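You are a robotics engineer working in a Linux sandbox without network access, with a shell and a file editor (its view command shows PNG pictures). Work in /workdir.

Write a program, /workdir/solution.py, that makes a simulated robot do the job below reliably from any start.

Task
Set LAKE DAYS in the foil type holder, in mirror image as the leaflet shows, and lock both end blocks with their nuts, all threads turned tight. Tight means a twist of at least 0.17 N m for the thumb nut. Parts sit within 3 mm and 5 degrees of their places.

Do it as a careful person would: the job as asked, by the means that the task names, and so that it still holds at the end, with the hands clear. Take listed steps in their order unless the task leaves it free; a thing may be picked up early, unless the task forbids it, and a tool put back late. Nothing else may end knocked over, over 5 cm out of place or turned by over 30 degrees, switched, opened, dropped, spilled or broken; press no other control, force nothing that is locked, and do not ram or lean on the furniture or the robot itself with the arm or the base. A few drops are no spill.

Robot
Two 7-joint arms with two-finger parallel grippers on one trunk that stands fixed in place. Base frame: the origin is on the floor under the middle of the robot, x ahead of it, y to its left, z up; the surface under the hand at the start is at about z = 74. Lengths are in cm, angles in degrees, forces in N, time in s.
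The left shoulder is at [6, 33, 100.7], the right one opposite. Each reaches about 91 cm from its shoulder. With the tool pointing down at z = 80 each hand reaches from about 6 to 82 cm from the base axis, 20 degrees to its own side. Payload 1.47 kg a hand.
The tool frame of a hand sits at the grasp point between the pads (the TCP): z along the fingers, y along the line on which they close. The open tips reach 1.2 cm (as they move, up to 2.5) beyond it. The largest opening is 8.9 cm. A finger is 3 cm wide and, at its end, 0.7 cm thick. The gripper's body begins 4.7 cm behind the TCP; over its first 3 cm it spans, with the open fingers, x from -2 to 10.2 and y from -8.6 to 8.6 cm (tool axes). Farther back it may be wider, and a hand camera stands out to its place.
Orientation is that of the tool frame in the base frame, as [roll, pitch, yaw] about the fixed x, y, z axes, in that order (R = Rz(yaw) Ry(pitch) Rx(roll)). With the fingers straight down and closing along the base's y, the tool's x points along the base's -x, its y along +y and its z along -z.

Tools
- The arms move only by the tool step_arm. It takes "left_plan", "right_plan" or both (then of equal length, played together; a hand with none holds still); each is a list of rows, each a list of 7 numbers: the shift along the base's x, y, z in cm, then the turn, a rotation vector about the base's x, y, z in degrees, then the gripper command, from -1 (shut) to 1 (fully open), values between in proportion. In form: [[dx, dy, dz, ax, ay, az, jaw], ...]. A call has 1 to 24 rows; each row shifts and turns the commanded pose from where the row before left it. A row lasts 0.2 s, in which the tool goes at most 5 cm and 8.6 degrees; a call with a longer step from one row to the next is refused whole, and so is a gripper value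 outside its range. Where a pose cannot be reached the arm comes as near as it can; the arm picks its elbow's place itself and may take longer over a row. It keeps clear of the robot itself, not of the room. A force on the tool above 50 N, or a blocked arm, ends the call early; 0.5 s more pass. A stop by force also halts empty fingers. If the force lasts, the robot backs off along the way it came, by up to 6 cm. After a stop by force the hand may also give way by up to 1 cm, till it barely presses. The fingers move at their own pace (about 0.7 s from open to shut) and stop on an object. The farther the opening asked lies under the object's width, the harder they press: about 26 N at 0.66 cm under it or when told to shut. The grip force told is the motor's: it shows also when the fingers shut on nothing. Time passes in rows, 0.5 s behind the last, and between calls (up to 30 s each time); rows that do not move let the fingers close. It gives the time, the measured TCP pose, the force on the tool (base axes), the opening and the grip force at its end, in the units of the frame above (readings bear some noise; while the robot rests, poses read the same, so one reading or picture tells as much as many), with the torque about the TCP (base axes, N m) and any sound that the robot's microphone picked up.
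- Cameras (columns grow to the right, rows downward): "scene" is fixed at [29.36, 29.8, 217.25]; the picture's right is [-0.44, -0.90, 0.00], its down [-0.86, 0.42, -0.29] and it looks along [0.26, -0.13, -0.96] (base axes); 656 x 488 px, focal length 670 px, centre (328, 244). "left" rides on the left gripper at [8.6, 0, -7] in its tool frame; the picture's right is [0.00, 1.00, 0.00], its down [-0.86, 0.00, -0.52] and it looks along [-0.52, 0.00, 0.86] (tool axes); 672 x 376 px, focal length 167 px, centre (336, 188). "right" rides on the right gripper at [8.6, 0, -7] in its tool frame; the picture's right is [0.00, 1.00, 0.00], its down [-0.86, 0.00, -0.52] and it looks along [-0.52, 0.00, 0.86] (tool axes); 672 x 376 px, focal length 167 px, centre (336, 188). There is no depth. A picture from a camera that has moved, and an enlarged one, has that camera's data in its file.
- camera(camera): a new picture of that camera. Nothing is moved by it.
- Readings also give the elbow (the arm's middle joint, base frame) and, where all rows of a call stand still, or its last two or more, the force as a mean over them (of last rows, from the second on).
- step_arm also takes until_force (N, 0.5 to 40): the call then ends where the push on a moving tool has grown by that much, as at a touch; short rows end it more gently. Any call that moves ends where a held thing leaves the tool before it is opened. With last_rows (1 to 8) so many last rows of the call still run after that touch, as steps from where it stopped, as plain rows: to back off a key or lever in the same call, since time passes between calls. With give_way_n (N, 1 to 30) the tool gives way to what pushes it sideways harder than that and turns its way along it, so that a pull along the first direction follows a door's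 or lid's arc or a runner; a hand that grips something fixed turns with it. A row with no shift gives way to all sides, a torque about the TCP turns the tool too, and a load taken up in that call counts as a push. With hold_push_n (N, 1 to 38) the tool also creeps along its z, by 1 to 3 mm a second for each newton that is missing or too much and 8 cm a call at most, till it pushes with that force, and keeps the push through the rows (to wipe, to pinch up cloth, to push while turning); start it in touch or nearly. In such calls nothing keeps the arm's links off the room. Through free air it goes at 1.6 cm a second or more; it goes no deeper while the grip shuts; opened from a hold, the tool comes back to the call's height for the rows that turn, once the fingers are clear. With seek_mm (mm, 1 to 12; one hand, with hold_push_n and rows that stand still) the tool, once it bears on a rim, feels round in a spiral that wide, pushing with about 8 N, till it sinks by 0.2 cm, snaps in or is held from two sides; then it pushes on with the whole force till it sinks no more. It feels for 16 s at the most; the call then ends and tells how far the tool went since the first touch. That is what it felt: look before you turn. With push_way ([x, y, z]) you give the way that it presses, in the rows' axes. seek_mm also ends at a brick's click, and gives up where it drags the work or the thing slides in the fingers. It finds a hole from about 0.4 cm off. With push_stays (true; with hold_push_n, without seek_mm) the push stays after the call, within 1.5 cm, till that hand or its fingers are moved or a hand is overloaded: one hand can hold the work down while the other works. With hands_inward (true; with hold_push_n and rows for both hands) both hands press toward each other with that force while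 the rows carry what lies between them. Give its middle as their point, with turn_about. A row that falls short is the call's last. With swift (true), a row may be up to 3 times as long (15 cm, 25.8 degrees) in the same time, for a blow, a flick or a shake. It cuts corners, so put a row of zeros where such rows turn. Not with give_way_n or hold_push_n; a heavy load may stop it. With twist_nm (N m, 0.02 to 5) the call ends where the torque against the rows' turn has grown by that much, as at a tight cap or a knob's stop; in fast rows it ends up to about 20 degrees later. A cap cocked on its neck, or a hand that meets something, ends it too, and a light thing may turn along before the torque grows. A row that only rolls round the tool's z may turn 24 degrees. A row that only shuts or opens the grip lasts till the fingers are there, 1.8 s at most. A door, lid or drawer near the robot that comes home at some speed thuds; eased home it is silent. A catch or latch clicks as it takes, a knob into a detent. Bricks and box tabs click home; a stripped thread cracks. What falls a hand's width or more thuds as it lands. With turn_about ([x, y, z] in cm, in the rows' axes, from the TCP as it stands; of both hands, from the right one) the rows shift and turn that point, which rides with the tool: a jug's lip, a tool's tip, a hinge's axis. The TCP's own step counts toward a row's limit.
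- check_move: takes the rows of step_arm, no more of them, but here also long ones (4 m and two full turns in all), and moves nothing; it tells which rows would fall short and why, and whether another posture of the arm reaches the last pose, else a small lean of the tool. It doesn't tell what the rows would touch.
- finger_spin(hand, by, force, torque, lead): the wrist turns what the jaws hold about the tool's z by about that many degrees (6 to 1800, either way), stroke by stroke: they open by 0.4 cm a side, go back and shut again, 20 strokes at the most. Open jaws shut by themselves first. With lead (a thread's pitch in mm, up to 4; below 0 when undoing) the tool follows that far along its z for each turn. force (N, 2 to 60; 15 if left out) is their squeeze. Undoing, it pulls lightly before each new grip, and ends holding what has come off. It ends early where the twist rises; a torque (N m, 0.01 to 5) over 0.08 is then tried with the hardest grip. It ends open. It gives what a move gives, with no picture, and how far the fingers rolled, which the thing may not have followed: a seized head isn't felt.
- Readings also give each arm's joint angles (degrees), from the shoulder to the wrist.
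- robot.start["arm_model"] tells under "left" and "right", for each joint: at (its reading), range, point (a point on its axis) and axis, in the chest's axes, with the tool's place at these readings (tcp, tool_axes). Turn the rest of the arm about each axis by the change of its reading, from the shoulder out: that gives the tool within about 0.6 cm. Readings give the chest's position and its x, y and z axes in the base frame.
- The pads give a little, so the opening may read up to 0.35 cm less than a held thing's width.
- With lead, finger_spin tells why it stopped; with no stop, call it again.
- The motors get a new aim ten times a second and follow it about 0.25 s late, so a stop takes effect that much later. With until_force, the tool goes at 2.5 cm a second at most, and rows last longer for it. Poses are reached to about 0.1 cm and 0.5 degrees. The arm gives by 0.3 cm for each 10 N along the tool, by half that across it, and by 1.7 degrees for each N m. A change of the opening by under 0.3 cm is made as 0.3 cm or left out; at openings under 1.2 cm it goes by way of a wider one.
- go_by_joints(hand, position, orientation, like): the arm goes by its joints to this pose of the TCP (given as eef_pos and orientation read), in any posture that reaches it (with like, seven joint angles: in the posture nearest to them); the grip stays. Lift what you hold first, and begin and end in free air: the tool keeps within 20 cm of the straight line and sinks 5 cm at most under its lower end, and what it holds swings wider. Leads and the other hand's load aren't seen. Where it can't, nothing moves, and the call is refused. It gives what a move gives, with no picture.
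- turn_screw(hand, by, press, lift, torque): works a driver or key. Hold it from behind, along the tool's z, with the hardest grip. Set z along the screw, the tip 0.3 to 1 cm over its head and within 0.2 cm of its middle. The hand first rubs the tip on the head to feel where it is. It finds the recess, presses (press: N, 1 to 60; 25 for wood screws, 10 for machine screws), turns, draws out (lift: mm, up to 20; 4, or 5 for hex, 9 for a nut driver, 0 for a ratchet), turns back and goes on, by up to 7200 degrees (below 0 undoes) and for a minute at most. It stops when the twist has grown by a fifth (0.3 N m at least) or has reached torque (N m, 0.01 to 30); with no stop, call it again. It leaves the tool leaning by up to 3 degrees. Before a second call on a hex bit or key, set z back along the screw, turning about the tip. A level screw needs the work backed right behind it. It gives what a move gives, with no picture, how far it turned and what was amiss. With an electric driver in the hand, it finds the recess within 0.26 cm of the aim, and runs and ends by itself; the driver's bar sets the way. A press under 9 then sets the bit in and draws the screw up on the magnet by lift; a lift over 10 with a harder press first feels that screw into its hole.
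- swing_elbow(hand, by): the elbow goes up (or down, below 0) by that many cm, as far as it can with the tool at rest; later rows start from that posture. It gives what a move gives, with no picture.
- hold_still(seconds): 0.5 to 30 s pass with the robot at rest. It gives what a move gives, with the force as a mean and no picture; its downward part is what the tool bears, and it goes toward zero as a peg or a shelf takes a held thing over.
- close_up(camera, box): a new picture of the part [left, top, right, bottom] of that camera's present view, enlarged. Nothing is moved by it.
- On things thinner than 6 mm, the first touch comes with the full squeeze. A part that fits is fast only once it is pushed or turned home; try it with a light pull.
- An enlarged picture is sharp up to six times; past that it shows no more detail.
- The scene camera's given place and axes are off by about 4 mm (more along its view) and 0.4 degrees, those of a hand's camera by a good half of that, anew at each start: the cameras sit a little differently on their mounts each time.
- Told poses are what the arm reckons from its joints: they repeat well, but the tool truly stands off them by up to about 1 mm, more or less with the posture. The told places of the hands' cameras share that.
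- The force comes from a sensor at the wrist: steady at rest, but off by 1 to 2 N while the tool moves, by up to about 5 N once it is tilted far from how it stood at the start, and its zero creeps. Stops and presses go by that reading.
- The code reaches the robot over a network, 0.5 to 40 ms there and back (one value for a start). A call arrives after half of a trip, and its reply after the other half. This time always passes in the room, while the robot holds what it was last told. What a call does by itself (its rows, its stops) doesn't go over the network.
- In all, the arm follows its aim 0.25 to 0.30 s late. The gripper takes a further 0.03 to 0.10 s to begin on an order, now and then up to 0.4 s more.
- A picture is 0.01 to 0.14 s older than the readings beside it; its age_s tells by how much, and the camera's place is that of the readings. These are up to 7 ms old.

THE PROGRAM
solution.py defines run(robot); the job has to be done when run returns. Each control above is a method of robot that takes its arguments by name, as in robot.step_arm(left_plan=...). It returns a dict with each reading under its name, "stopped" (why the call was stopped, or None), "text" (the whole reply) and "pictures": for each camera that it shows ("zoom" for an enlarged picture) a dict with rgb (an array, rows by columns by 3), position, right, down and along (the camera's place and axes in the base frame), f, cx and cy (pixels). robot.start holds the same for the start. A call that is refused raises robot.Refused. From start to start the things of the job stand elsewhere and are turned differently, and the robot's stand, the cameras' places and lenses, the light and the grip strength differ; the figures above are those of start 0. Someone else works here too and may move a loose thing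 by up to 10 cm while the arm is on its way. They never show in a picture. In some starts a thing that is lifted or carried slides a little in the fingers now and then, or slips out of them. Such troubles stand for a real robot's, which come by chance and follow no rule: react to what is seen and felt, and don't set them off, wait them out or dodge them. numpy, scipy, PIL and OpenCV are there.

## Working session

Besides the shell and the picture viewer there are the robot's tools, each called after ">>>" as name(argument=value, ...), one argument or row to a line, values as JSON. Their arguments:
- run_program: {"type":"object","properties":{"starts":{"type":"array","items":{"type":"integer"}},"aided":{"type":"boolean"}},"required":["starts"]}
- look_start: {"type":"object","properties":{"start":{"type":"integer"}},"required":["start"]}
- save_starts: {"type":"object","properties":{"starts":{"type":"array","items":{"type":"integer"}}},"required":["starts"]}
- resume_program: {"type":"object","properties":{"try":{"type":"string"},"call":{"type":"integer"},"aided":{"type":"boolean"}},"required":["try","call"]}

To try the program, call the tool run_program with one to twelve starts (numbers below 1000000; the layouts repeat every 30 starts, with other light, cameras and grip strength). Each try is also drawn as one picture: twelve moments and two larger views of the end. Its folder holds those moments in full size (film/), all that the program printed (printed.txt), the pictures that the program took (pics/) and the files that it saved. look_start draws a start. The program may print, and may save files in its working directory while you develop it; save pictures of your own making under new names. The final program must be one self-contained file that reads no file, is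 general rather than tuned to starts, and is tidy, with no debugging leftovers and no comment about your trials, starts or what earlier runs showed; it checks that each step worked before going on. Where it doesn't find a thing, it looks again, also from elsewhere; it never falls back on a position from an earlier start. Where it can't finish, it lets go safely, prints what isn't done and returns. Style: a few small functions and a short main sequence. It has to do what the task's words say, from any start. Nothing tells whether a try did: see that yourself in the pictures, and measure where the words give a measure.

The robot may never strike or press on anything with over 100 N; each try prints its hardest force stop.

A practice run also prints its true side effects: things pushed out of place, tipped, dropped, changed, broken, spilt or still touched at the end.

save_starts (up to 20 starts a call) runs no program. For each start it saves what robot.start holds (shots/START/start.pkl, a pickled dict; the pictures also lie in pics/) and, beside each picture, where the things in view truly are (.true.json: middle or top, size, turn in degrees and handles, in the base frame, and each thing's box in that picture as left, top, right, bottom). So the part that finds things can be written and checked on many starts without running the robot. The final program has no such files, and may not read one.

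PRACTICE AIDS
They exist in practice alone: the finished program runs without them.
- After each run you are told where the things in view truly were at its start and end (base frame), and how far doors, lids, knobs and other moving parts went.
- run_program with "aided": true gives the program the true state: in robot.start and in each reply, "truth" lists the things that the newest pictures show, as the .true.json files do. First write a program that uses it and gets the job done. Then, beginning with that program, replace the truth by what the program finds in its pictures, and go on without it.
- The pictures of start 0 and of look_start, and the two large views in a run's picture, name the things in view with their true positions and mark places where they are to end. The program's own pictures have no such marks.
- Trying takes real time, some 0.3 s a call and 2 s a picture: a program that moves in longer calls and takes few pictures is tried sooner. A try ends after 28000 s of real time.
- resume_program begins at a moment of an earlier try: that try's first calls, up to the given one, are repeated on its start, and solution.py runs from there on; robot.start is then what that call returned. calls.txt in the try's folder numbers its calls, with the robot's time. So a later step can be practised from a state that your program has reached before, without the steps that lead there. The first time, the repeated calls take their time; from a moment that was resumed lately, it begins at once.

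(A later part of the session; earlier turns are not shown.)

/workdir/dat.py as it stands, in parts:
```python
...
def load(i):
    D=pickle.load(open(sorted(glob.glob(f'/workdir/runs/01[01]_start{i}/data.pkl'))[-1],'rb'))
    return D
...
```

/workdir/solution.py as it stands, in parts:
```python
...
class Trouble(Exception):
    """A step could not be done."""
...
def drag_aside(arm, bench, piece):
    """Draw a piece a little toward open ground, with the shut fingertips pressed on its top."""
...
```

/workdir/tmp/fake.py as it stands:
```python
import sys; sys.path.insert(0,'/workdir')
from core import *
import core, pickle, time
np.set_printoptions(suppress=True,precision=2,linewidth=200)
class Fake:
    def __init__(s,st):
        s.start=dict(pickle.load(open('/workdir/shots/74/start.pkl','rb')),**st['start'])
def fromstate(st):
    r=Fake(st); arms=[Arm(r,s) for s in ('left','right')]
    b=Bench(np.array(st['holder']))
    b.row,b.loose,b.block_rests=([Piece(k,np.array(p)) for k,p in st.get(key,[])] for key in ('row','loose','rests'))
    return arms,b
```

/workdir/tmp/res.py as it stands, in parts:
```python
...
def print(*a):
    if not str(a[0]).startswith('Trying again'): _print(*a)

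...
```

>>> run_program(
  starts=[84,85,86,87,88,89,90,91,92,93,104,108],
)

```text
start 84: the program ran to its end; ended at 1410 s after 595 calls; force stops 0; side effects: none; picture: runs/030_start84/film.png
truly, at the start (base frame, cm): letter l type middle [77.4, 29.3, 76.4], turned -120.0 degrees; letter a type middle [61.6, -41.8, 76.4], turned -132.0 degrees; letter k type middle [47.3, 35.0, 75.7], turned 64.0 degrees; letter e type middle [61.0, -36.6, 76.8], turned 45.0 degrees; word space middle [77.5, -32.8, 76.2], turned -16.0 degrees; letter d type middle [61.8, 24.9, 76.8], turned 174.0 degrees; letter a type middle [73.0, 16.8, 76.4], turned -119.0 degrees; letter y type middle [46.7, -29.1, 75.2], turned 126.0 degrees; letter s type middle [59.2, -28.5, 76.8], turned 149.0 degrees; end block middle [72.5, -33.4, 76.5], turned -90.0 degrees; end block middle [72.5, 32.6, 76.5], turned -90.0 degrees; thumb nut middle [75.9, -18.5, 75.8], turned 44.0 degrees; thumb nut middle [70.8, 24.8, 75.8], turned -147.0 degrees; letter n type middle [55.8, 26.0, 76.8], turned -90.0 degrees; letter f type middle [62.2, 20.2, 76.8], turned -90.0 degrees; type holder middle [65.2, -1.5, 77.0], turned -90.0 degrees
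truly, at the end (base frame, cm): letter l type middle [60.0, -9.5, 78.0], turned -90.0 degrees; letter a type middle [60.0, -7.6, 78.0], turned -90.0 degrees; letter k type middle [60.0, -5.5, 78.0], turned -90.0 degrees; letter e type middle [60.0, -3.6, 78.0], turned -90.0 degrees; word space middle [60.0, -2.1, 77.8], turned 90.0 degrees; letter d type middle [60.0, -0.2, 78.0], turned -90.0 degrees; letter a type middle [60.0, 2.0, 78.0], turned -90.0 degrees; letter y type middle [60.0, 4.3, 78.0], turned -90.0 degrees; letter s type middle [60.0, 6.4, 78.0], turned -90.0 degrees; end block middle [60.0, -12.8, 77.3], turned -90.0 degrees; end block middle [60.0, 9.9, 77.3], turned 90.0 degrees; thumb nut middle [60.0, -13.9, 78.4], turned 32.0 degrees; thumb nut middle [60.0, 11.0, 78.4], turned -162.0 degrees; letter r type middle [55.8, -34.8, 76.8], turned -90.0 degrees; letter n type middle [55.8, 26.0, 76.8], turned -90.0 degrees
Trying again: something lies where the type L was to be put down.
Trying again: an end block sits too badly in the fingers to be set.
LAKE DAYS is set and both nuts are tight.

start 85: the program ran to its end; ended at 1060 s after 427 calls; force stops 0; side effects: none; picture: runs/030_start85/film.png
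truly, at the start (base frame, cm): letter l type middle [45.6, 25.5, 75.2], turned 81.0 degrees; letter a type middle [57.2, -28.7, 76.8], turned 134.0 degrees; letter k type middle [49.1, 21.3, 76.4], turned 106.0 degrees; letter e type middle [49.3, -29.4, 76.4], turned 104.0 degrees; word space middle [53.1, -4.0, 76.2], turned 105.0 degrees; letter d type middle [46.2, 15.2, 75.1], turned -106.0 degrees; letter a type middle [76.7, 29.8, 76.4], turned 45.0 degrees; letter y type middle [57.6, -22.3, 76.8], turned -159.0 degrees; letter s type middle [78.0, -20.6, 76.4], turned -127.0 degrees; end block middle [72.5, -33.4, 76.5], turned -90.0 degrees; end block middle [72.5, 32.6, 76.5], turned -90.0 degrees; thumb nut middle [61.1, -43.4, 75.8], turned -15.0 degrees; thumb nut middle [50.9, 7.5, 75.8], turned -177.0 degrees; letter r type middle [55.8, -34.8, 76.8], turned -90.0 degrees; letter n type middle [55.8, 26.0, 76.8], turned -90.0 degrees; type holder middle [65.2, -1.5, 77.0], turned -90.0 degrees
truly, at the end (base frame, cm): letter l type middle [59.9, -9.5, 78.0], turned -90.0 degrees; letter a type middle [59.9, -7.6, 78.0], turned -90.0 degrees; letter k type middle [60.0, -5.4, 78.0], turned -90.0 degrees; letter e type middle [60.0, -3.4, 78.0], turned -90.0 degrees; word space middle [59.9, -1.9, 77.8], turned 90.0 degrees; letter d type middle [60.0, -0.2, 78.0], turned -90.0 degrees; letter a type middle [60.0, 2.0, 78.0], turned -90.0 degrees; letter y type middle [60.0, 4.3, 78.0], turned -90.0 degrees; letter s type middle [60.0, 6.4, 78.0], turned -90.0 degrees; end block middle [59.9, -12.9, 77.3], turned -90.0 degrees; end block middle [60.0, 9.9, 77.3], turned 90.0 degrees; thumb nut middle [60.0, -13.9, 78.4], turned -19.0 degrees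; thumb nut middle [60.0, 11.0, 78.4], turned -178.0 degrees; letter r type middle [55.8, -34.8, 76.8], turned -90.0 degrees; letter n type middle [55.8, 26.0, 76.8], turned -90.0 degrees
LAKE DAYS is set and both nuts are tight.

start 86: the program ran to its end; ended at 1114 s after 454 calls; force stops 0; side effects: none; picture: runs/030_start86/film.png
truly, at the start (base frame, cm): letter l type middle [71.6, 48.5, 74.8], turned -60.0 degrees; letter a type middle [49.8, -22.2, 76.4], turned -153.0 degrees; letter k type middle [61.8, 33.0, 76.8], turned 79.0 degrees; letter e type middle [68.4, -25.4, 76.4], turned 122.0 degrees; word space middle [77.6, -25.6, 76.2], turned -167.0 degrees; letter d type middle [49.9, 19.8, 76.4], turned -161.0 degrees; letter a type middle [49.7, 40.1, 76.4], turned -134.0 degrees; letter y type middle [52.1, -3.5, 76.4], turned 91.0 degrees; letter s type middle [56.1, -36.8, 76.4], turned -57.0 degrees; end block middle [72.5, -28.4, 76.5], turned -90.0 degrees; end block middle [72.5, 37.6, 76.5], turned -90.0 degrees; thumb nut middle [62.8, -36.4, 75.8], turned 16.0 degrees; thumb nut middle [66.4, 43.2, 75.8], turned -156.0 degrees; type holder middle [65.1, 3.5, 77.0], turned -90.0 degrees; letter r type middle [55.8, -29.8, 76.8], turned -90.0 degrees; letter n type middle [55.8, 31.0, 76.8], turned -90.0 degrees
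truly, at the end (base frame, cm): letter l type middle [60.0, -4.6, 78.0], turned -90.0 degrees; letter a type middle [60.0, -2.6, 78.0], turned -90.0 degrees; letter k type middle [60.0, -0.4, 78.0], turned -90.0 degrees; letter e type middle [60.0, 1.5, 78.0], turned -90.0 degrees; word space middle [60.0, 3.0, 77.8], turned -90.0 degrees; letter d type middle [60.0, 4.8, 78.0], turned -90.0 degrees; letter a type middle [60.0, 7.0, 78.0], turned -90.0 degrees; letter y type middle [60.0, 9.3, 78.0], turned -90.0 degrees; letter s type middle [60.0, 11.4, 78.0], turned -90.0 degrees; end block middle [60.0, -7.9, 77.3], turned -90.0 degrees; end block middle [60.0, 14.9, 77.3], turned 90.0 degrees; thumb nut middle [60.0, -8.9, 78.4], turned -28.0 degrees; thumb nut middle [60.0, 16.0, 78.4], turned -147.0 degrees; letter n type middle [55.8, 31.0, 76.8], turned -90.0 degrees; letter r type middle [55.8, -29.8, 76.8], turned -90.0 degrees; letter f type middle [62.2, 25.2, 76.8], turned -90.0 degrees
Trying again: the fingers met something on their way down to the type S.
LAKE DAYS is set and both nuts are tight.

start 87: the program ran to its end; ended at 1382 s after 573 calls; force stops 0; side effects: none; picture: runs/030_start87/film.png
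truly, at the start (base frame, cm): letter l type middle [54.1, 38.2, 76.4], turned 102.0 degrees; letter a type middle [61.2, -25.6, 76.8], turned -71.0 degrees; letter k type middle [73.1, 29.2, 76.4], turned -107.0 degrees; letter e type middle [76.5, -38.0, 76.4], turned 102.0 degrees; word space middle [51.0, -22.7, 75.0], turned -86.0 degrees; letter d type middle [52.3, 4.3, 75.7], turned 131.0 degrees; letter a type middle [51.9, 30.4, 75.2], turned -113.0 degrees; letter y type middle [57.8, -9.4, 76.4], turned 52.0 degrees; letter s type middle [73.8, -31.0, 76.1], turned 154.0 degrees; end block middle [77.5, -28.4, 76.5], turned -90.0 degrees; end block middle [77.5, 37.6, 76.5], turned -90.0 degrees; thumb nut middle [72.7, -13.9, 75.8], turned 6.0 degrees; thumb nut middle [54.2, 10.3, 75.8], turned 106.0 degrees; letter n type middle [60.8, 31.0, 76.8], turned -90.0 degrees; letter r type middle [60.8, -29.8, 76.8], turned -90.0 degrees; letter f type middle [67.2, 25.2, 76.8], turned -90.0 degrees
truly, at the end (base frame, cm): letter l type middle [65.0, -4.6, 78.0], turned -89.0 degrees; letter a type middle [65.0, -2.6, 78.0], turned -90.0 degrees; letter k type middle [65.0, -0.4, 78.0], turned -90.0 degrees; letter e type middle [65.0, 1.5, 78.0], turned -90.0 degrees; word space middle [65.0, 3.0, 77.8], turned -90.0 degrees; letter d type middle [65.0, 4.7, 78.0], turned -90.0 degrees; letter a type middle [65.0, 6.9, 78.0], turned -90.0 degrees; letter y type middle [65.0, 9.2, 78.0], turned -90.0 degrees; letter s type middle [65.0, 11.3, 78.0], turned -90.0 degrees; end block middle [65.0, -7.9, 77.3], turned -89.0 degrees; end block middle [65.0, 14.8, 77.3], turned 90.0 degrees; thumb nut middle [65.0, -9.0, 78.4], turned -26.0 degrees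; thumb nut middle [65.0, 15.9, 78.4], turned 110.0 degrees; letter n type middle [60.8, 31.0, 76.8], turned -90.0 degrees; letter r type middle [60.8, -29.8, 76.8], turned -90.0 degrees
Trying again: the type D is not where it was.
Trying again: the right hand was stopped on its way: stopped in row 16 (right hand): the held thing left the tool; the commanded pose is now the measured one.
LAKE DAYS is set and both nuts are tight.

start 88: the program ran to its end; ended at 1602 s after 664 calls; force stops 0; side effects: none; picture: runs/030_start88/film.png
truly, at the start (base frame, cm): letter l type middle [77.8, 33.5, 76.4], turned 36.0 degrees; letter a type middle [60.6, -27.0, 76.8], turned 92.0 degrees; letter k type middle [66.0, 32.8, 76.4], turned 60.0 degrees; letter e type middle [51.1, -10.6, 75.2], turned -77.0 degrees; word space middle [55.3, -30.7, 76.2], turned 154.0 degrees; letter d type middle [79.7, 21.2, 76.4], turned 133.0 degrees; letter a type middle [71.7, 38.8, 75.2], turned -19.0 degrees; letter y type middle [57.6, -6.3, 76.4], turned -7.0 degrees; letter s type middle [70.2, -47.0, 76.4], turned 50.0 degrees; end block middle [77.5, -38.4, 76.5], turned -90.0 degrees; end block middle [77.5, 27.6, 76.5], turned -90.0 degrees; thumb nut middle [56.5, -10.6, 75.8], turned 119.0 degrees; thumb nut middle [73.6, 16.3, 75.8], turned 28.0 degrees; letter n type middle [60.8, 21.0, 76.8], turned -90.0 degrees; letter f type middle [67.2, 15.2, 76.8], turned -90.0 degrees; type holder middle [70.2, -6.5, 77.0], turned -90.0 degrees
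truly, at the end (base frame, cm): letter l type middle [65.0, -14.5, 78.0], turned -90.0 degrees; letter a type middle [65.0, -12.6, 78.0], turned -90.0 degrees; letter k type middle [65.0, -10.5, 78.0], turned -90.0 degrees; letter e type middle [65.0, -8.6, 78.0], turned -90.0 degrees; word space middle [65.0, -7.0, 77.8], turned -90.0 degrees; letter d type middle [65.0, -5.2, 78.0], turned -90.0 degrees; letter a type middle [65.0, -3.0, 78.0], turned -90.0 degrees; letter y type middle [65.0, -0.7, 78.0], turned -90.0 degrees; letter s type middle [65.0, 1.5, 78.0], turned -90.0 degrees; end block middle [65.0, -17.8, 77.3], turned -90.0 degrees; end block middle [65.0, 4.9, 77.3], turned 90.0 degrees; thumb nut middle [65.0, -18.9, 78.4], turned 87.0 degrees; thumb nut middle [65.0, 6.0, 78.4], turned -3.0 degrees; letter r type middle [60.8, -39.8, 76.8], turned -90.0 degrees
Trying again: the type E is not where it was.
Trying again: the type D is not in the fingers as it should be.
Trying again: the right hand was stopped on its way: stopped in row 18 (right hand): the held thing left the tool; the commanded pose is now the measured one.
Trying again: the right hand was stopped on its way: stopped in row 4 (right hand): the held thing left the tool; the commanded pose is now the measured one.
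LAKE DAYS is set and both nuts are tight.

start 89: the program ran to its end; ended at 1130 s after 502 calls; force stops 0; side effects: none; picture: runs/030_start89/film.png
truly, at the start (base frame, cm): letter l type middle [74.2, 34.2, 75.2], turned -6.0 degrees; letter a type middle [53.2, -32.1, 76.8], turned -2.0 degrees; letter k type middle [51.4, -10.6, 76.4], turned -26.0 degrees; letter e type middle [46.6, -41.5, 75.2], turned 129.0 degrees; word space middle [68.7, -28.3, 76.2], turned -164.0 degrees; letter d type middle [72.0, 7.9, 76.4], turned 69.0 degrees; letter a type middle [49.1, 8.4, 76.4], turned -38.0 degrees; letter y type middle [63.3, -53.0, 76.4], turned -144.0 degrees; letter s type middle [78.0, -38.3, 76.4], turned 110.0 degrees; end block middle [72.5, -43.4, 76.5], turned -90.0 degrees; end block middle [72.5, 22.6, 76.5], turned -90.0 degrees; thumb nut middle [77.1, -44.3, 75.8], turned -128.0 degrees; thumb nut middle [67.8, 23.4, 75.8], turned 156.0 degrees; letter n type middle [55.8, 16.0, 76.8], turned -90.0 degrees; letter f type middle [62.2, 10.2, 76.8], turned -90.0 degrees; type holder middle [65.2, -11.5, 77.0], turned -90.0 degrees
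truly, at the end (base frame, cm): letter l type middle [60.0, -19.6, 78.0], turned -90.0 degrees; letter a type middle [60.0, -17.6, 78.0], turned -90.0 degrees; letter k type middle [60.0, -15.4, 78.0], turned -90.0 degrees; letter e type middle [60.0, -13.5, 78.0], turned -90.0 degrees; word space middle [60.0, -11.9, 77.8], turned -90.0 degrees; letter d type middle [60.0, -10.3, 78.0], turned -90.0 degrees; letter a type middle [60.0, -8.1, 78.0], turned -90.0 degrees; letter y type middle [60.0, -5.7, 78.0], turned -90.0 degrees; letter s type middle [60.0, -3.5, 78.0], turned -90.0 degrees; end block middle [60.0, -22.9, 77.3], turned -90.0 degrees; end block middle [60.0, -0.1, 77.3], turned 90.0 degrees; thumb nut middle [60.0, -23.9, 78.4], turned -129.0 degrees; thumb nut middle [60.0, 1.0, 78.4], turned 155.0 degrees; letter r type middle [55.8, -44.8, 76.8], turned -90.0 degrees
Trying again: the right hand was stopped on its way: stopped in row 8 (right hand): the held thing left the tool; the commanded pose is now the measured one.
Trying again: the fingers did not shut squarely on the type L.
LAKE DAYS is set and both nuts are tight.

start 90: the program ran to its end; ended at 1384 s after 565 calls; force stops 0; side effects: none; picture: runs/030_start90/film.png
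truly, at the start (base frame, cm): letter l type middle [72.5, 53.7, 74.8], turned 59.0 degrees; letter a type middle [52.2, -18.0, 75.2], turned -114.0 degrees; letter k type middle [62.5, 43.9, 76.8], turned -56.0 degrees; letter e type middle [65.1, -34.3, 76.4], turned 23.0 degrees; word space middle [50.8, -9.8, 75.0], turned -69.0 degrees; letter d type middle [82.0, 19.1, 76.4], turned -165.0 degrees; letter a type middle [73.2, 27.2, 76.4], turned 84.0 degrees; letter y type middle [58.4, 2.3, 76.4], turned -118.0 degrees; letter s type middle [69.1, -14.9, 76.8], turned 152.0 degrees; end block middle [77.5, -23.4, 76.5], turned -90.0 degrees; end block middle [77.5, 42.6, 76.5], turned -90.0 degrees; thumb nut middle [58.5, -7.2, 75.8], turned -168.0 degrees; thumb nut middle [82.2, 49.7, 75.8], turned -95.0 degrees; letter r type middle [60.8, -24.8, 76.8], turned -90.0 degrees; type holder middle [70.2, 8.5, 77.0], turned -90.0 degrees
truly, at the end (base frame, cm): letter l type middle [65.0, 0.4, 78.0], turned -90.0 degrees; letter a type middle [65.0, 2.4, 78.0], turned -90.0 degrees; letter k type middle [65.0, 4.5, 78.0], turned -90.0 degrees; letter e type middle [65.0, 6.4, 78.0], turned -90.0 degrees; word space middle [65.0, 8.1, 77.8], turned -89.0 degrees; letter d type middle [65.0, 9.8, 78.0], turned -89.0 degrees; letter a type middle [65.0, 12.0, 78.0], turned -90.0 degrees; letter y type middle [65.0, 14.3, 78.0], turned -90.0 degrees; letter s type middle [65.0, 16.4, 78.0], turned -90.0 degrees; end block middle [65.0, -2.9, 77.3], turned -90.0 degrees; end block middle [65.0, 19.9, 77.3], turned 90.0 degrees; thumb nut middle [65.0, -4.0, 78.4], turned 118.0 degrees; thumb nut middle [65.0, 20.9, 78.4], turned 19.0 degrees; letter n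 type middle [60.8, 36.0, 76.8], turned -90.0 degrees; letter r type middle [60.8, -24.8, 76.8], turned -90.0 degrees
Trying again: the right hand was stopped on its way: stopped in row 4 (right hand): the held thing left the tool; the commanded pose is now the measured one.
LAKE DAYS is set and both nuts are tight.

start 91: the program ran to its end; ended at 1190 s after 511 calls; force stops 0; side effects: none; picture: runs/030_start91/film.png
truly, at the start (base frame, cm): letter l type middle [70.4, 43.4, 76.4], turned -110.0 degrees; letter a type middle [52.2, -9.6, 75.2], turned -38.0 degrees; letter k type middle [75.9, 30.0, 76.4], turned 135.0 degrees; letter e type middle [55.0, -22.2, 76.4], turned 60.0 degrees; word space middle [80.7, -33.4, 76.2], turned -65.0 degrees; letter d type middle [82.6, 38.0, 76.4], turned -66.0 degrees; letter a type middle [55.0, 43.1, 76.4], turned 170.0 degrees; letter y type middle [51.5, -0.4, 75.2], turned 156.0 degrees; letter s type middle [65.2, -37.6, 76.4], turned 1.0 degrees; end block middle [77.5, -28.4, 76.5], turned -90.0 degrees; end block middle [77.5, 37.6, 76.5], turned -90.0 degrees; thumb nut middle [58.4, 5.2, 75.8], turned -10.0 degrees; thumb nut middle [59.9, 44.0, 75.8], turned -112.0 degrees; letter n type middle [60.8, 31.0, 76.8], turned -90.0 degrees; letter f type middle [67.2, 25.2, 76.8], turned -90.0 degrees; letter r type middle [60.8, -29.8, 76.8], turned -90.0 degrees
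truly, at the end (base frame, cm): letter l type middle [65.0, -4.6, 78.0], turned -90.0 degrees; letter a type middle [65.0, -2.7, 78.0], turned -90.0 degrees; letter k type middle [65.0, -0.5, 78.0], turned -90.0 degrees; letter e type middle [65.0, 1.4, 78.0], turned -90.0 degrees; word space middle [65.0, 2.9, 77.8], turned 90.0 degrees; letter d type middle [65.0, 4.7, 78.0], turned -90.0 degrees; letter a type middle [65.0, 6.9, 78.0], turned -90.0 degrees; letter y type middle [65.0, 9.2, 78.0], turned -90.0 degrees; letter s type middle [65.0, 11.4, 78.0], turned -90.0 degrees; end block middle [65.0, -7.9, 77.3], turned -90.0 degrees; end block middle [65.0, 14.9, 77.3], turned 90.0 degrees; thumb nut middle [65.0, -9.0, 78.4], turned -38.0 degrees; thumb nut middle [65.0, 15.9, 78.4], turned -140.0 degrees; letter n type middle [60.8, 31.0, 76.8], turned -90.0 degrees; letter r type middle [60.8, -29.8, 76.8], turned -90.0 degrees
Trying again: the type K is not in the fingers as it should be.
LAKE DAYS is set and both nuts are tight.

start 92: the program ran to its end; ended at 1197 s after 470 calls; force stops 0; side effects: none; picture: runs/030_start92/film.png
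truly, at the start (base frame, cm): letter l type middle [76.9, 29.9, 76.4], turned -52.0 degrees; letter a type middle [47.1, -21.0, 75.6], turned 69.0 degrees; letter k type middle [49.7, 25.7, 76.4], turned -175.0 degrees; letter e type middle [68.4, -27.2, 76.4], turned -61.0 degrees; word space middle [52.1, -12.1, 76.2], turned -58.0 degrees; letter d type middle [63.2, 23.3, 76.8], turned 158.0 degrees; letter a type middle [67.7, 39.5, 75.1], turned -93.0 degrees; letter y type middle [77.9, -38.1, 76.4], turned 142.0 degrees; letter s type middle [53.9, -19.7, 76.4], turned -84.0 degrees; end block middle [72.5, -38.4, 76.5], turned -90.0 degrees; end block middle [72.5, 27.6, 76.5], turned -90.0 degrees; thumb nut middle [48.2, -32.5, 75.3], turned -91.0 degrees; thumb nut middle [49.4, 17.6, 75.8], turned 141.0 degrees; letter n type middle [55.8, 21.0, 76.8], turned -90.0 degrees; letter f type middle [62.2, 15.2, 76.8], turned -90.0 degrees; type holder middle [65.2, -6.5, 77.0], turned -90.0 degrees
truly, at the end (base frame, cm): letter l type middle [60.0, -14.6, 78.0], turned -90.0 degrees; letter a type middle [60.0, -12.6, 78.0], turned -90.0 degrees; letter k type middle [60.0, -10.4, 78.0], turned -90.0 degrees; letter e type middle [60.0, -8.4, 78.0], turned -90.0 degrees; word space middle [60.0, -7.0, 77.8], turned -90.0 degrees; letter d type middle [60.0, -5.3, 78.0], turned -90.0 degrees; letter a type middle [60.0, -3.1, 78.0], turned -90.0 degrees; letter y type middle [60.0, -0.8, 78.0], turned -90.0 degrees; letter s type middle [60.0, 1.4, 78.0], turned -90.0 degrees; end block middle [60.0, -17.9, 77.3], turned -90.0 degrees; end block middle [60.0, 4.9, 77.3], turned 90.0 degrees; thumb nut middle [60.0, 6.0, 78.4], turned -88.0 degrees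; thumb nut middle [60.0, -18.9, 78.4], turned 141.0 degrees; letter r type middle [55.8, -39.8, 76.8], turned -90.0 degrees; letter n type middle [55.8, 21.0, 76.8], turned -90.0 degrees
Trying again: the left hand was stopped on its way: stopped in row 7 (left hand): the held thing left the tool; the commanded pose is now the measured one.
LAKE DAYS is set and both nuts are tight.

start 93: the program ran to its end; ended at 2041 s after 863 calls; force stops 0; side effects: none; picture: runs/030_start93/film.png
truly, at the start (base frame, cm): letter l type middle [78.0, 29.1, 76.4], turned -30.0 degrees; letter a type middle [46.5, -35.1, 75.1], turned 47.0 degrees; letter k type middle [72.9, 39.7, 75.2], turned -179.0 degrees; letter e type middle [49.5, -16.1, 76.4], turned 88.0 degrees; word space middle [60.9, -31.0, 76.6], turned -17.0 degrees; letter d type middle [50.9, 4.0, 76.4], turned -115.0 degrees; letter a type middle [57.8, 32.6, 76.4], turned 0.0 degrees; letter y type middle [55.0, -46.5, 76.4], turned -114.0 degrees; letter s type middle [68.2, -27.2, 76.4], turned -37.0 degrees; end block middle [72.5, -38.4, 76.5], turned -90.0 degrees; end block middle [72.5, 27.6, 76.5], turned -90.0 degrees; thumb nut middle [63.2, -48.9, 75.8], turned 21.0 degrees; thumb nut middle [47.8, 16.5, 74.6], turned 16.0 degrees; letter n type middle [55.8, 21.0, 76.8], turned -90.0 degrees; letter f type middle [62.2, 15.2, 76.8], turned -90.0 degrees; type holder middle [65.2, -6.5, 77.0], turned -90.0 degrees
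truly, at the end (base frame, cm): letter l type middle [60.0, -14.6, 78.0], turned -90.0 degrees; letter a type middle [60.0, -12.7, 78.0], turned -90.0 degrees; letter k type middle [60.0, -10.5, 78.0], turned -90.0 degrees; letter e type middle [60.0, -8.6, 78.0], turned -90.0 degrees; word space middle [60.0, -7.1, 77.8], turned 89.0 degrees; letter d type middle [60.0, -5.4, 78.0], turned -90.0 degrees; letter a type middle [60.0, -3.2, 78.0], turned -90.0 degrees; letter y type middle [60.0, -0.9, 78.0], turned -90.0 degrees; letter s type middle [60.0, 1.3, 78.0], turned -90.0 degrees; end block middle [60.0, -17.9, 77.3], turned -90.0 degrees; end block middle [60.0, 4.9, 77.3], turned 89.0 degrees; thumb nut middle [60.0, -18.9, 78.4], turned 20.0 degrees; thumb nut middle [60.0, 6.0, 78.4], turned 144.0 degrees; letter r type middle [55.8, -39.8, 76.8], turned -90.0 degrees; letter n type middle [55.8, 21.0, 76.8], turned -90.0 degrees
Trying again: the left hand was stopped on its way: the arm fell short.
Trying again: the type K is not where it was.
Trying again: the left hand was stopped on its way: stopped in row 16 (left hand): the held thing left the tool; the commanded pose is now the measured one.
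Trying again: the right hand was stopped on its way: stopped in row 4 (right hand): the held thing left the tool; the commanded pose is now the measured one.
Trying again: the left hand was stopped on its way: stopped in row 10 (left hand): the held thing left the tool; the commanded pose is now the measured one.
Trying again: the left hand was stopped on its way: stopped in row 5 (left hand): the held thing left the tool; the commanded pose is now the measured one.
Trying again: the thumb nut does not bite this way up.
LAKE DAYS is set and both nuts are tight.

start 104: the program ran to its end; ended at 977 s after 392 calls; force stops 0; side effects: none; picture: runs/030_start104/film.png
truly, at the start (base frame, cm): letter l type middle [70.2, 20.8, 76.4], turned 10.0 degrees; letter a type middle [57.7, -19.7, 76.8], turned 150.0 degrees; letter k type middle [59.1, 49.3, 75.0], turned 102.0 degrees; letter e type middle [52.7, -12.4, 76.4], turned 86.0 degrees; word space middle [45.9, 0.7, 75.0], turned 47.0 degrees; letter d type middle [62.1, 33.1, 76.8], turned 89.0 degrees; letter a type middle [72.6, 31.9, 76.4], turned -161.0 degrees; letter y type middle [69.2, -15.3, 76.4], turned 124.0 degrees; letter s type middle [60.3, -30.7, 76.8], turned -89.0 degrees; end block middle [72.5, -28.4, 76.5], turned -90.0 degrees; end block middle [72.5, 37.6, 76.5], turned -90.0 degrees; thumb nut middle [78.1, 7.4, 75.8], turned -152.0 degrees; thumb nut middle [68.0, 32.2, 75.8], turned -70.0 degrees; letter n type middle [55.8, 31.0, 76.8], turned -90.0 degrees; type holder middle [65.2, 3.5, 77.0], turned -90.0 degrees; letter r type middle [55.8, -29.8, 76.8], turned -90.0 degrees
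truly, at the end (base frame, cm): letter l type middle [60.0, -4.5, 78.0], turned -90.0 degrees; letter a type middle [60.0, -2.6, 78.0], turned -90.0 degrees; letter k type middle [60.0, -0.4, 78.0], turned -90.0 degrees; letter e type middle [60.0, 1.5, 78.0], turned -90.0 degrees; word space middle [60.0, 3.1, 77.8], turned -90.0 degrees; letter d type middle [60.0, 4.7, 78.0], turned -90.0 degrees; letter a type middle [60.0, 6.9, 78.0], turned -90.0 degrees; letter y type middle [60.0, 9.2, 78.0], turned -90.0 degrees; letter s type middle [60.0, 11.4, 78.0], turned -90.0 degrees; end block middle [60.0, -7.9, 77.3], turned -90.0 degrees; end block middle [60.0, 14.9, 77.3], turned 90.0 degrees; thumb nut middle [60.0, -9.0, 78.4], turned 133.0 degrees; thumb nut middle [60.0, 15.9, 78.4], turned -87.0 degrees; letter n type middle [55.8, 31.0, 76.8], turned -90.0 degrees; letter r type middle [55.8, -29.8, 76.8], turned -90.0 degrees; letter f type middle [62.2, 25.2, 76.8], turned -90.0 degrees
LAKE DAYS is set and both nuts are tight.

start 108: the program ran to its end; ended at 1189 s after 472 calls; force stops 0; side effects: none; picture: runs/030_start108/film.png
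truly, at the start (base frame, cm): letter l type middle [66.5, 43.8, 76.4], turned 37.0 degrees; letter a type middle [72.0, -14.2, 76.4], turned 97.0 degrees; letter k type middle [47.1, 29.7, 75.2], turned 27.0 degrees; letter e type middle [46.4, -29.7, 75.2], turned 110.0 degrees; word space middle [49.8, -9.1, 76.2], turned 77.0 degrees; letter d type middle [75.2, 29.4, 76.4], turned -61.0 degrees; letter a type middle [46.3, 34.8, 75.1], turned 91.0 degrees; letter y type middle [60.6, -31.8, 76.8], turned -120.0 degrees; letter s type middle [49.4, -0.5, 76.4], turned 121.0 degrees; end block middle [72.5, -28.4, 76.5], turned -90.0 degrees; end block middle [72.5, 37.6, 76.5], turned -90.0 degrees; thumb nut middle [67.7, -24.6, 75.8], turned 149.0 degrees; thumb nut middle [59.5, 47.5, 75.2], turned 166.0 degrees; type holder middle [65.1, 3.5, 77.0], turned -90.0 degrees; letter r type middle [55.8, -29.8, 76.8], turned -90.0 degrees; letter n type middle [55.8, 31.0, 76.8], turned -90.0 degrees
truly, at the end (base frame, cm): letter l type middle [60.0, -4.6, 78.0], turned -90.0 degrees; letter a type middle [60.0, -2.6, 78.0], turned -90.0 degrees; letter k type middle [60.0, -0.4, 78.0], turned -90.0 degrees; letter e type middle [60.0, 1.6, 78.0], turned -90.0 degrees; word space middle [60.0, 3.1, 77.8], turned 90.0 degrees; letter d type middle [60.0, 4.8, 78.0], turned -90.0 degrees; letter a type middle [60.0, 7.0, 78.0], turned -90.0 degrees; letter y type middle [60.0, 9.3, 78.0], turned -90.0 degrees; letter s type middle [59.9, 11.4, 78.0], turned -90.0 degrees; end block middle [60.0, -7.9, 77.3], turned -90.0 degrees; end block middle [60.0, 14.9, 77.3], turned 90.0 degrees; thumb nut middle [60.0, -8.9, 78.4], turned 158.0 degrees; thumb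 nut middle [60.0, 16.0, 78.4], turned -48.0 degrees; letter n type middle [55.8, 31.0, 76.8], turned -90.0 degrees; letter r type middle [55.8, -29.8, 76.8], turned -90.0 degrees; letter f type middle [62.2, 25.2, 76.8], turned -90.0 degrees
LAKE DAYS is set and both nuts are tight.
```

```bash
cd /workdir; cmp solution.py tmp/solution_030.py && echo same; free -m | head -2
cat > tmp/y.py <<'EOF'
from fake import *
import resource
arms,b=fromstate(pickle.load(open(f'tmp/states_028_start67.pkl','rb'))[1])
core.carry=lambda *a: (_ for _ in ()).throw(Trouble('would move'))
print('before',resource.getrusage(0).ru_maxrss//1024)
for p in b.loose[:3]+b.loose[-1:]:
    t=time.time()
    try: drag_aside(min(arms,key=lambda a:np.linalg.norm(a.shoulder-p.place)),b,p)
    except Trouble as e: pass
    print(p.kind,round(time.time()-t,1),'s',resource.getrusage(0).ru_maxrss//1024,'MB')
EOF
python3 tmp/y.py
```

```text
same
               total        used        free      shared  buff/cache   available
Mem:            3984         329        3693          13         171        3655
before 88
  drag [-34.09  12.53  -0.32] [1.75 3.03 0.  ] [0. 0. 0. 0. 0. 0. 0. 0. 0. 0. 0. 0.] 1.0 1.78 0.19
block 4.3 s 2041 MB
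  drag [  5.92 -13.66  -1.6 ] [-3.5  0.   0. ] [0.26 0.23 0.1  0.   0.   0.   0.   0.01 0.   0.   0.1  0.23] 1.33 2.4 0.0
A 1.6 s 2041 MB
  drag [-45.23  -3.02  -2.  ] [-1.75  3.03  0.  ] [0.   0.   0.   0.   0.   0.   0.   0.16 0.33 0.37 0.33 0.16] 0.92 1.6 0.0
L 1.4 s 2041 MB
  drag [21.17  4.61 -0.  ] [ 3.03 -1.75  0.  ] [0.05 0.04 0.07 0.04 0.03 0.03 0.03 0.07 0.   0.   0.09 0.05] 0.9 2.0 0.25
block 1.7 s 2041 MB
```

View /workdir/runs/030_start93/film.png

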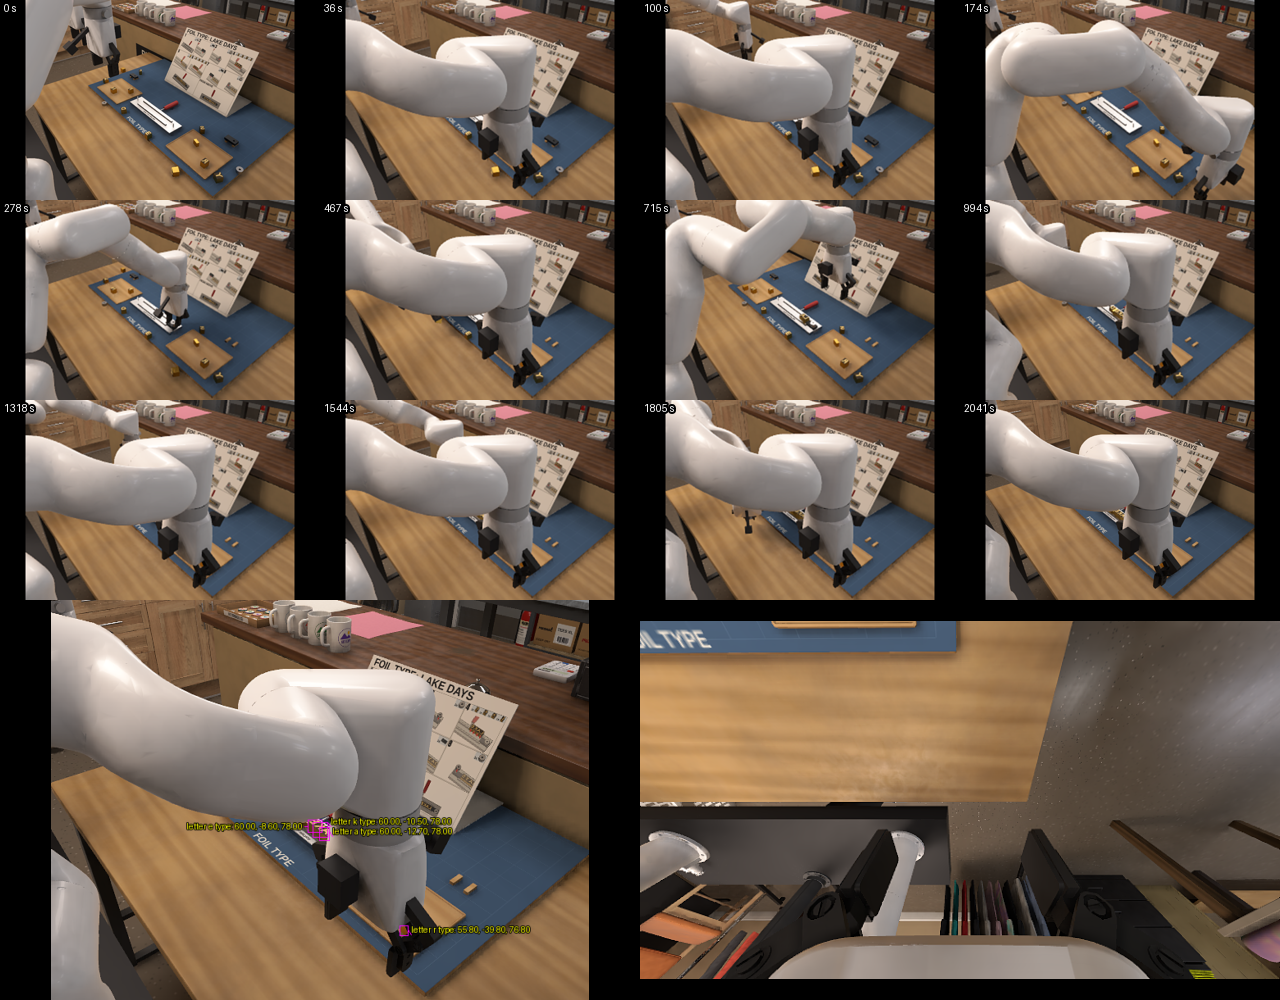

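```bash
cd /workdir; cmp solution.py tmp/solution_030.py && echo same; grep -n "def drag_aside" -A48 src/i_act.py; cat tmp/y.py; cat mk.sh; wc solution.py
```

```text
same
87:def drag_aside(arm, bench, piece):
88-    """Draw a piece a little toward open ground, with the shut fingertips pressed on its top."""
89-    relief = bench.relief(without=piece)
90-    body = apply(piece.pose, box_surface(*corners(SIZES[piece.kind])[[0, -1]], 0.4))
91-    top = body[body[:, 2] > body[:, 2].max() - 0.2]
92-    ways = DRAG * toward(np.arange(0, 360, 30), 0)
93-    swept = body + np.multiply.outer(np.linspace(0.25, 1.25, 5), ways)[:, :, None]
94-    blocked = (swept[..., 2] < bench.height(swept, relief) - 0.1).mean((0, 2))
95-    off_the_middle = np.linalg.norm(bench.local(piece.place + ways), axis=-1)
96-    way = ways[np.argmin(blocked + 0.002 * off_the_middle + CHANCE.uniform(0, 0.03, len(ways)))]
97-    tools = moved(tool_turns((15, 30), steps(165, 15)) @ shift(z=-tip_reach(0)), top[:, None]).reshape(-1, 4, 4)
98-    hand = apply(tools, np.vstack([finger_points(0, 0), hand_points(0)]))
99-    room = np.min([bench.clearance(hand + part * way, relief) for part in (0, 0.5, 1)], 0)
100-    aside = np.linalg.norm(apply(tools, tip_reach(0) * UP[None])[:, 0] - top.mean(0), axis=-1)
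101-    costs = np.where(room > 0.1, arm.strain(tools) + lean(tools) / 5 + aside, np.inf)
102-    note('  drag', bench.local(piece.place), bench.local(bench.holder[:3, 3] + way), blocked, costs.min(), room[costs.argmin()], aside[costs.argmin()])
103-    if np.isfinite(costs).any():
104-        tool = tools[costs.argmin()]
105-        carry(arm, bench, moved(tool, HOVER * UP), 0.0)
106-        lower(arm, tool)
107-        arm.go(moved(arm.aim, -0.12 * UP))
108-        note('  pressed', arm.force)
109-        arm.go(moved(arm.aim, way - 0.15 * UP), 0.3, until_force=8.0)
110-        note('  dragged', arm.pose[:3, 3] - tool[:3, 3], arm.force, bool(arm.reading['stopped']))
111-
112-
113-def measure_hold(arm):
114-    """Find from a picture how the held piece sits between the fingers.
115-
116-    One picture tells distance poorly, so that is kept as it was unless the piece has plainly slid.
117-    """
118-    kind, tool = arm.held.kind, arm.pose
119-    pose = tool @ arm.held.pose
120-    view = take_view(arm, pose[:3, 3] + corners((4.5, 4.5, 4.0)))
121-    starts = moved(spin(steps(30, 5)[:, None] * tool[:3, 1]) @ frame(pose[:3, :3]), pose[:3, 3])
122-    offsets = grid(steps(1.2, 0.1), [0], steps(1.2, 0.1)) @ tool[:3, :3].T
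123-    found = search_edges([view], [piece_outline(kind)], starts, offsets, 0.06)[:2]
124-    kept, *others = (fit_piece([view], kind, start, (0.2, 0.05, 0.2, 0, 5, 0), (0.2, 0.12, 0.07), tool)
125-                     for start in (pose, *found))
126-    rival = best_of(others)
127-    seen = kept if kept.clear + kept.match > rival.clear + rival.match - 0.03 else rival
128-    if seen.clear < 0.4:
129-        raise Trouble(f'{name_of(kind)} has shifted in the fingers')
130-    sight = unit(seen.place - view.eye)
131-    farther = dot(seen.place - pose[:3, 3], sight)
132-    aside = np.linalg.norm(seen.place - pose[:3, 3] - farther * sight)
133-    note('  hold', kind, (inv(tool) @ seen.pose)[:3, 3] - arm.held.place, rotvec_between(arm.held.pose, inv(tool) @ seen.pose)[1], 'far', farther, 'aside', aside, seen.clear, seen.match, arm.gap)
134-    has_slid = aside > 0.2 or abs(farther) > 0.65
135-    arm.held.pose = inv(tool) @ (seen.pose if has_slid else moved(seen.pose, -farther * sight))
from fake import *
import resource
arms,b=fromstate(pickle.load(open(f'tmp/states_028_start67.pkl','rb'))[1])
core.carry=lambda *a: (_ for _ in ()).throw(Trouble('would move'))
print('before',resource.getrusage(0).ru_maxrss//1024)
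for p in b.loose[:3]+b.loose[-1:]:
    t=time.time()
    try: drag_aside(min(arms,key=lambda a:np.linalg.norm(a.shoulder-p.place)),b,p)
    except Trouble as e: pass
    print(p.kind,round(time.time()-t,1),'s',resource.getrusage(0).ru_maxrss//1024,'MB')
#!/bin/bash
# usage: mk.sh [debug file appended]  -> solution.py
cd /workdir; cat src/*.py $1 > solution.py
cat src/*.py > core.py
python3 -c "import ast;ast.parse(open('solution.py').read())"
 1774 10611 84269 solution.py
```

```bash
cd /workdir; ls runs/030_start93/pics | tail -20; cat final.py; ls src; free -m
```

```text
885_zoom.json
885_zoom.png
890_zoom.json
890_zoom.png
891_zoom.json
891_zoom.png
898_zoom.json
898_zoom.png
900_zoom.json
900_zoom.png
913_zoom.json
913_zoom.png
915_zoom.json
915_zoom.png
917_zoom.json
917_zoom.png
918_zoom.json
918_zoom.png
919_zoom.json
919_zoom.png
# builds the tidy solution.py: src without the note() lines; lists unused names and long lines
import glob,re,ast,collections
s=''.join(open(p).read() for p in sorted(glob.glob('/workdir/src/*.py')))
s=re.sub(r"def note\(\*values\):\n.*\n\n\n",'',s)
s=re.sub(r"^ *note\(.*\n",'',s,flags=re.M)
s=s.rstrip('\n')+'\n'
open('/workdir/solution.py','w').write(s)
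t=ast.parse(s)
loads=collections.Counter(n.id for n in ast.walk(t) if isinstance(n,ast.Name) and isinstance(n.ctx,ast.Load))
attrs=collections.Counter(n.attr for n in ast.walk(t) if isinstance(n,ast.Attribute) and isinstance(n.ctx,ast.Load))
for n in ast.walk(t):
    if isinstance(n,(ast.FunctionDef,ast.ClassDef)) and not loads[n.name] and not attrs[n.name] and n.name not in('run','__init__'): print('unused def',n.name)
    if isinstance(n,ast.alias) and not loads[(n.asname or n.name)]: print('unused import',n.name)
    if isinstance(n,ast.Attribute) and isinstance(n.ctx,ast.Store) and not attrs[n.attr]: print('unused attr',n.attr)
    if isinstance(n,ast.FunctionDef):
        used={m.id for m in ast.walk(n) if isinstance(m,ast.Name) and isinstance(m.ctx,ast.Load)}
        for m in ast.walk(n):
            name=m.id if isinstance(m,ast.Name) and isinstance(m.ctx,ast.Store) else m.arg if isinstance(m,ast.arg) else None
            if name and name not in used and name not in('_','self'): print('unused local',n.name,name)
for n in t.body:
    if isinstance(n,ast.Assign):
        for m in ast.walk(n):
            if isinstance(m,ast.Name) and isinstance(m.ctx,ast.Store) and not loads[m.id] and m.id!='_': print('unused global',m.id)
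for i,l in enumerate(s.split('\n'),1):
    if len(l)>120: print(i,len(l),l.strip())
print(len(s.split('\n')),'lines', 'note' in s and [l for l in s.split('\n') if 'note' in l])
a_base.py
b_arm.py
c_cam.py
d_holder.py
e_blobs.py
f_shapes.py
g_stock.py
h_plan.py
i_act.py
z_main.py
               total        used        free      shared  buff/cache   available
Mem:            3984         368        3501          13         392        3615
Swap:              0           0           0
```

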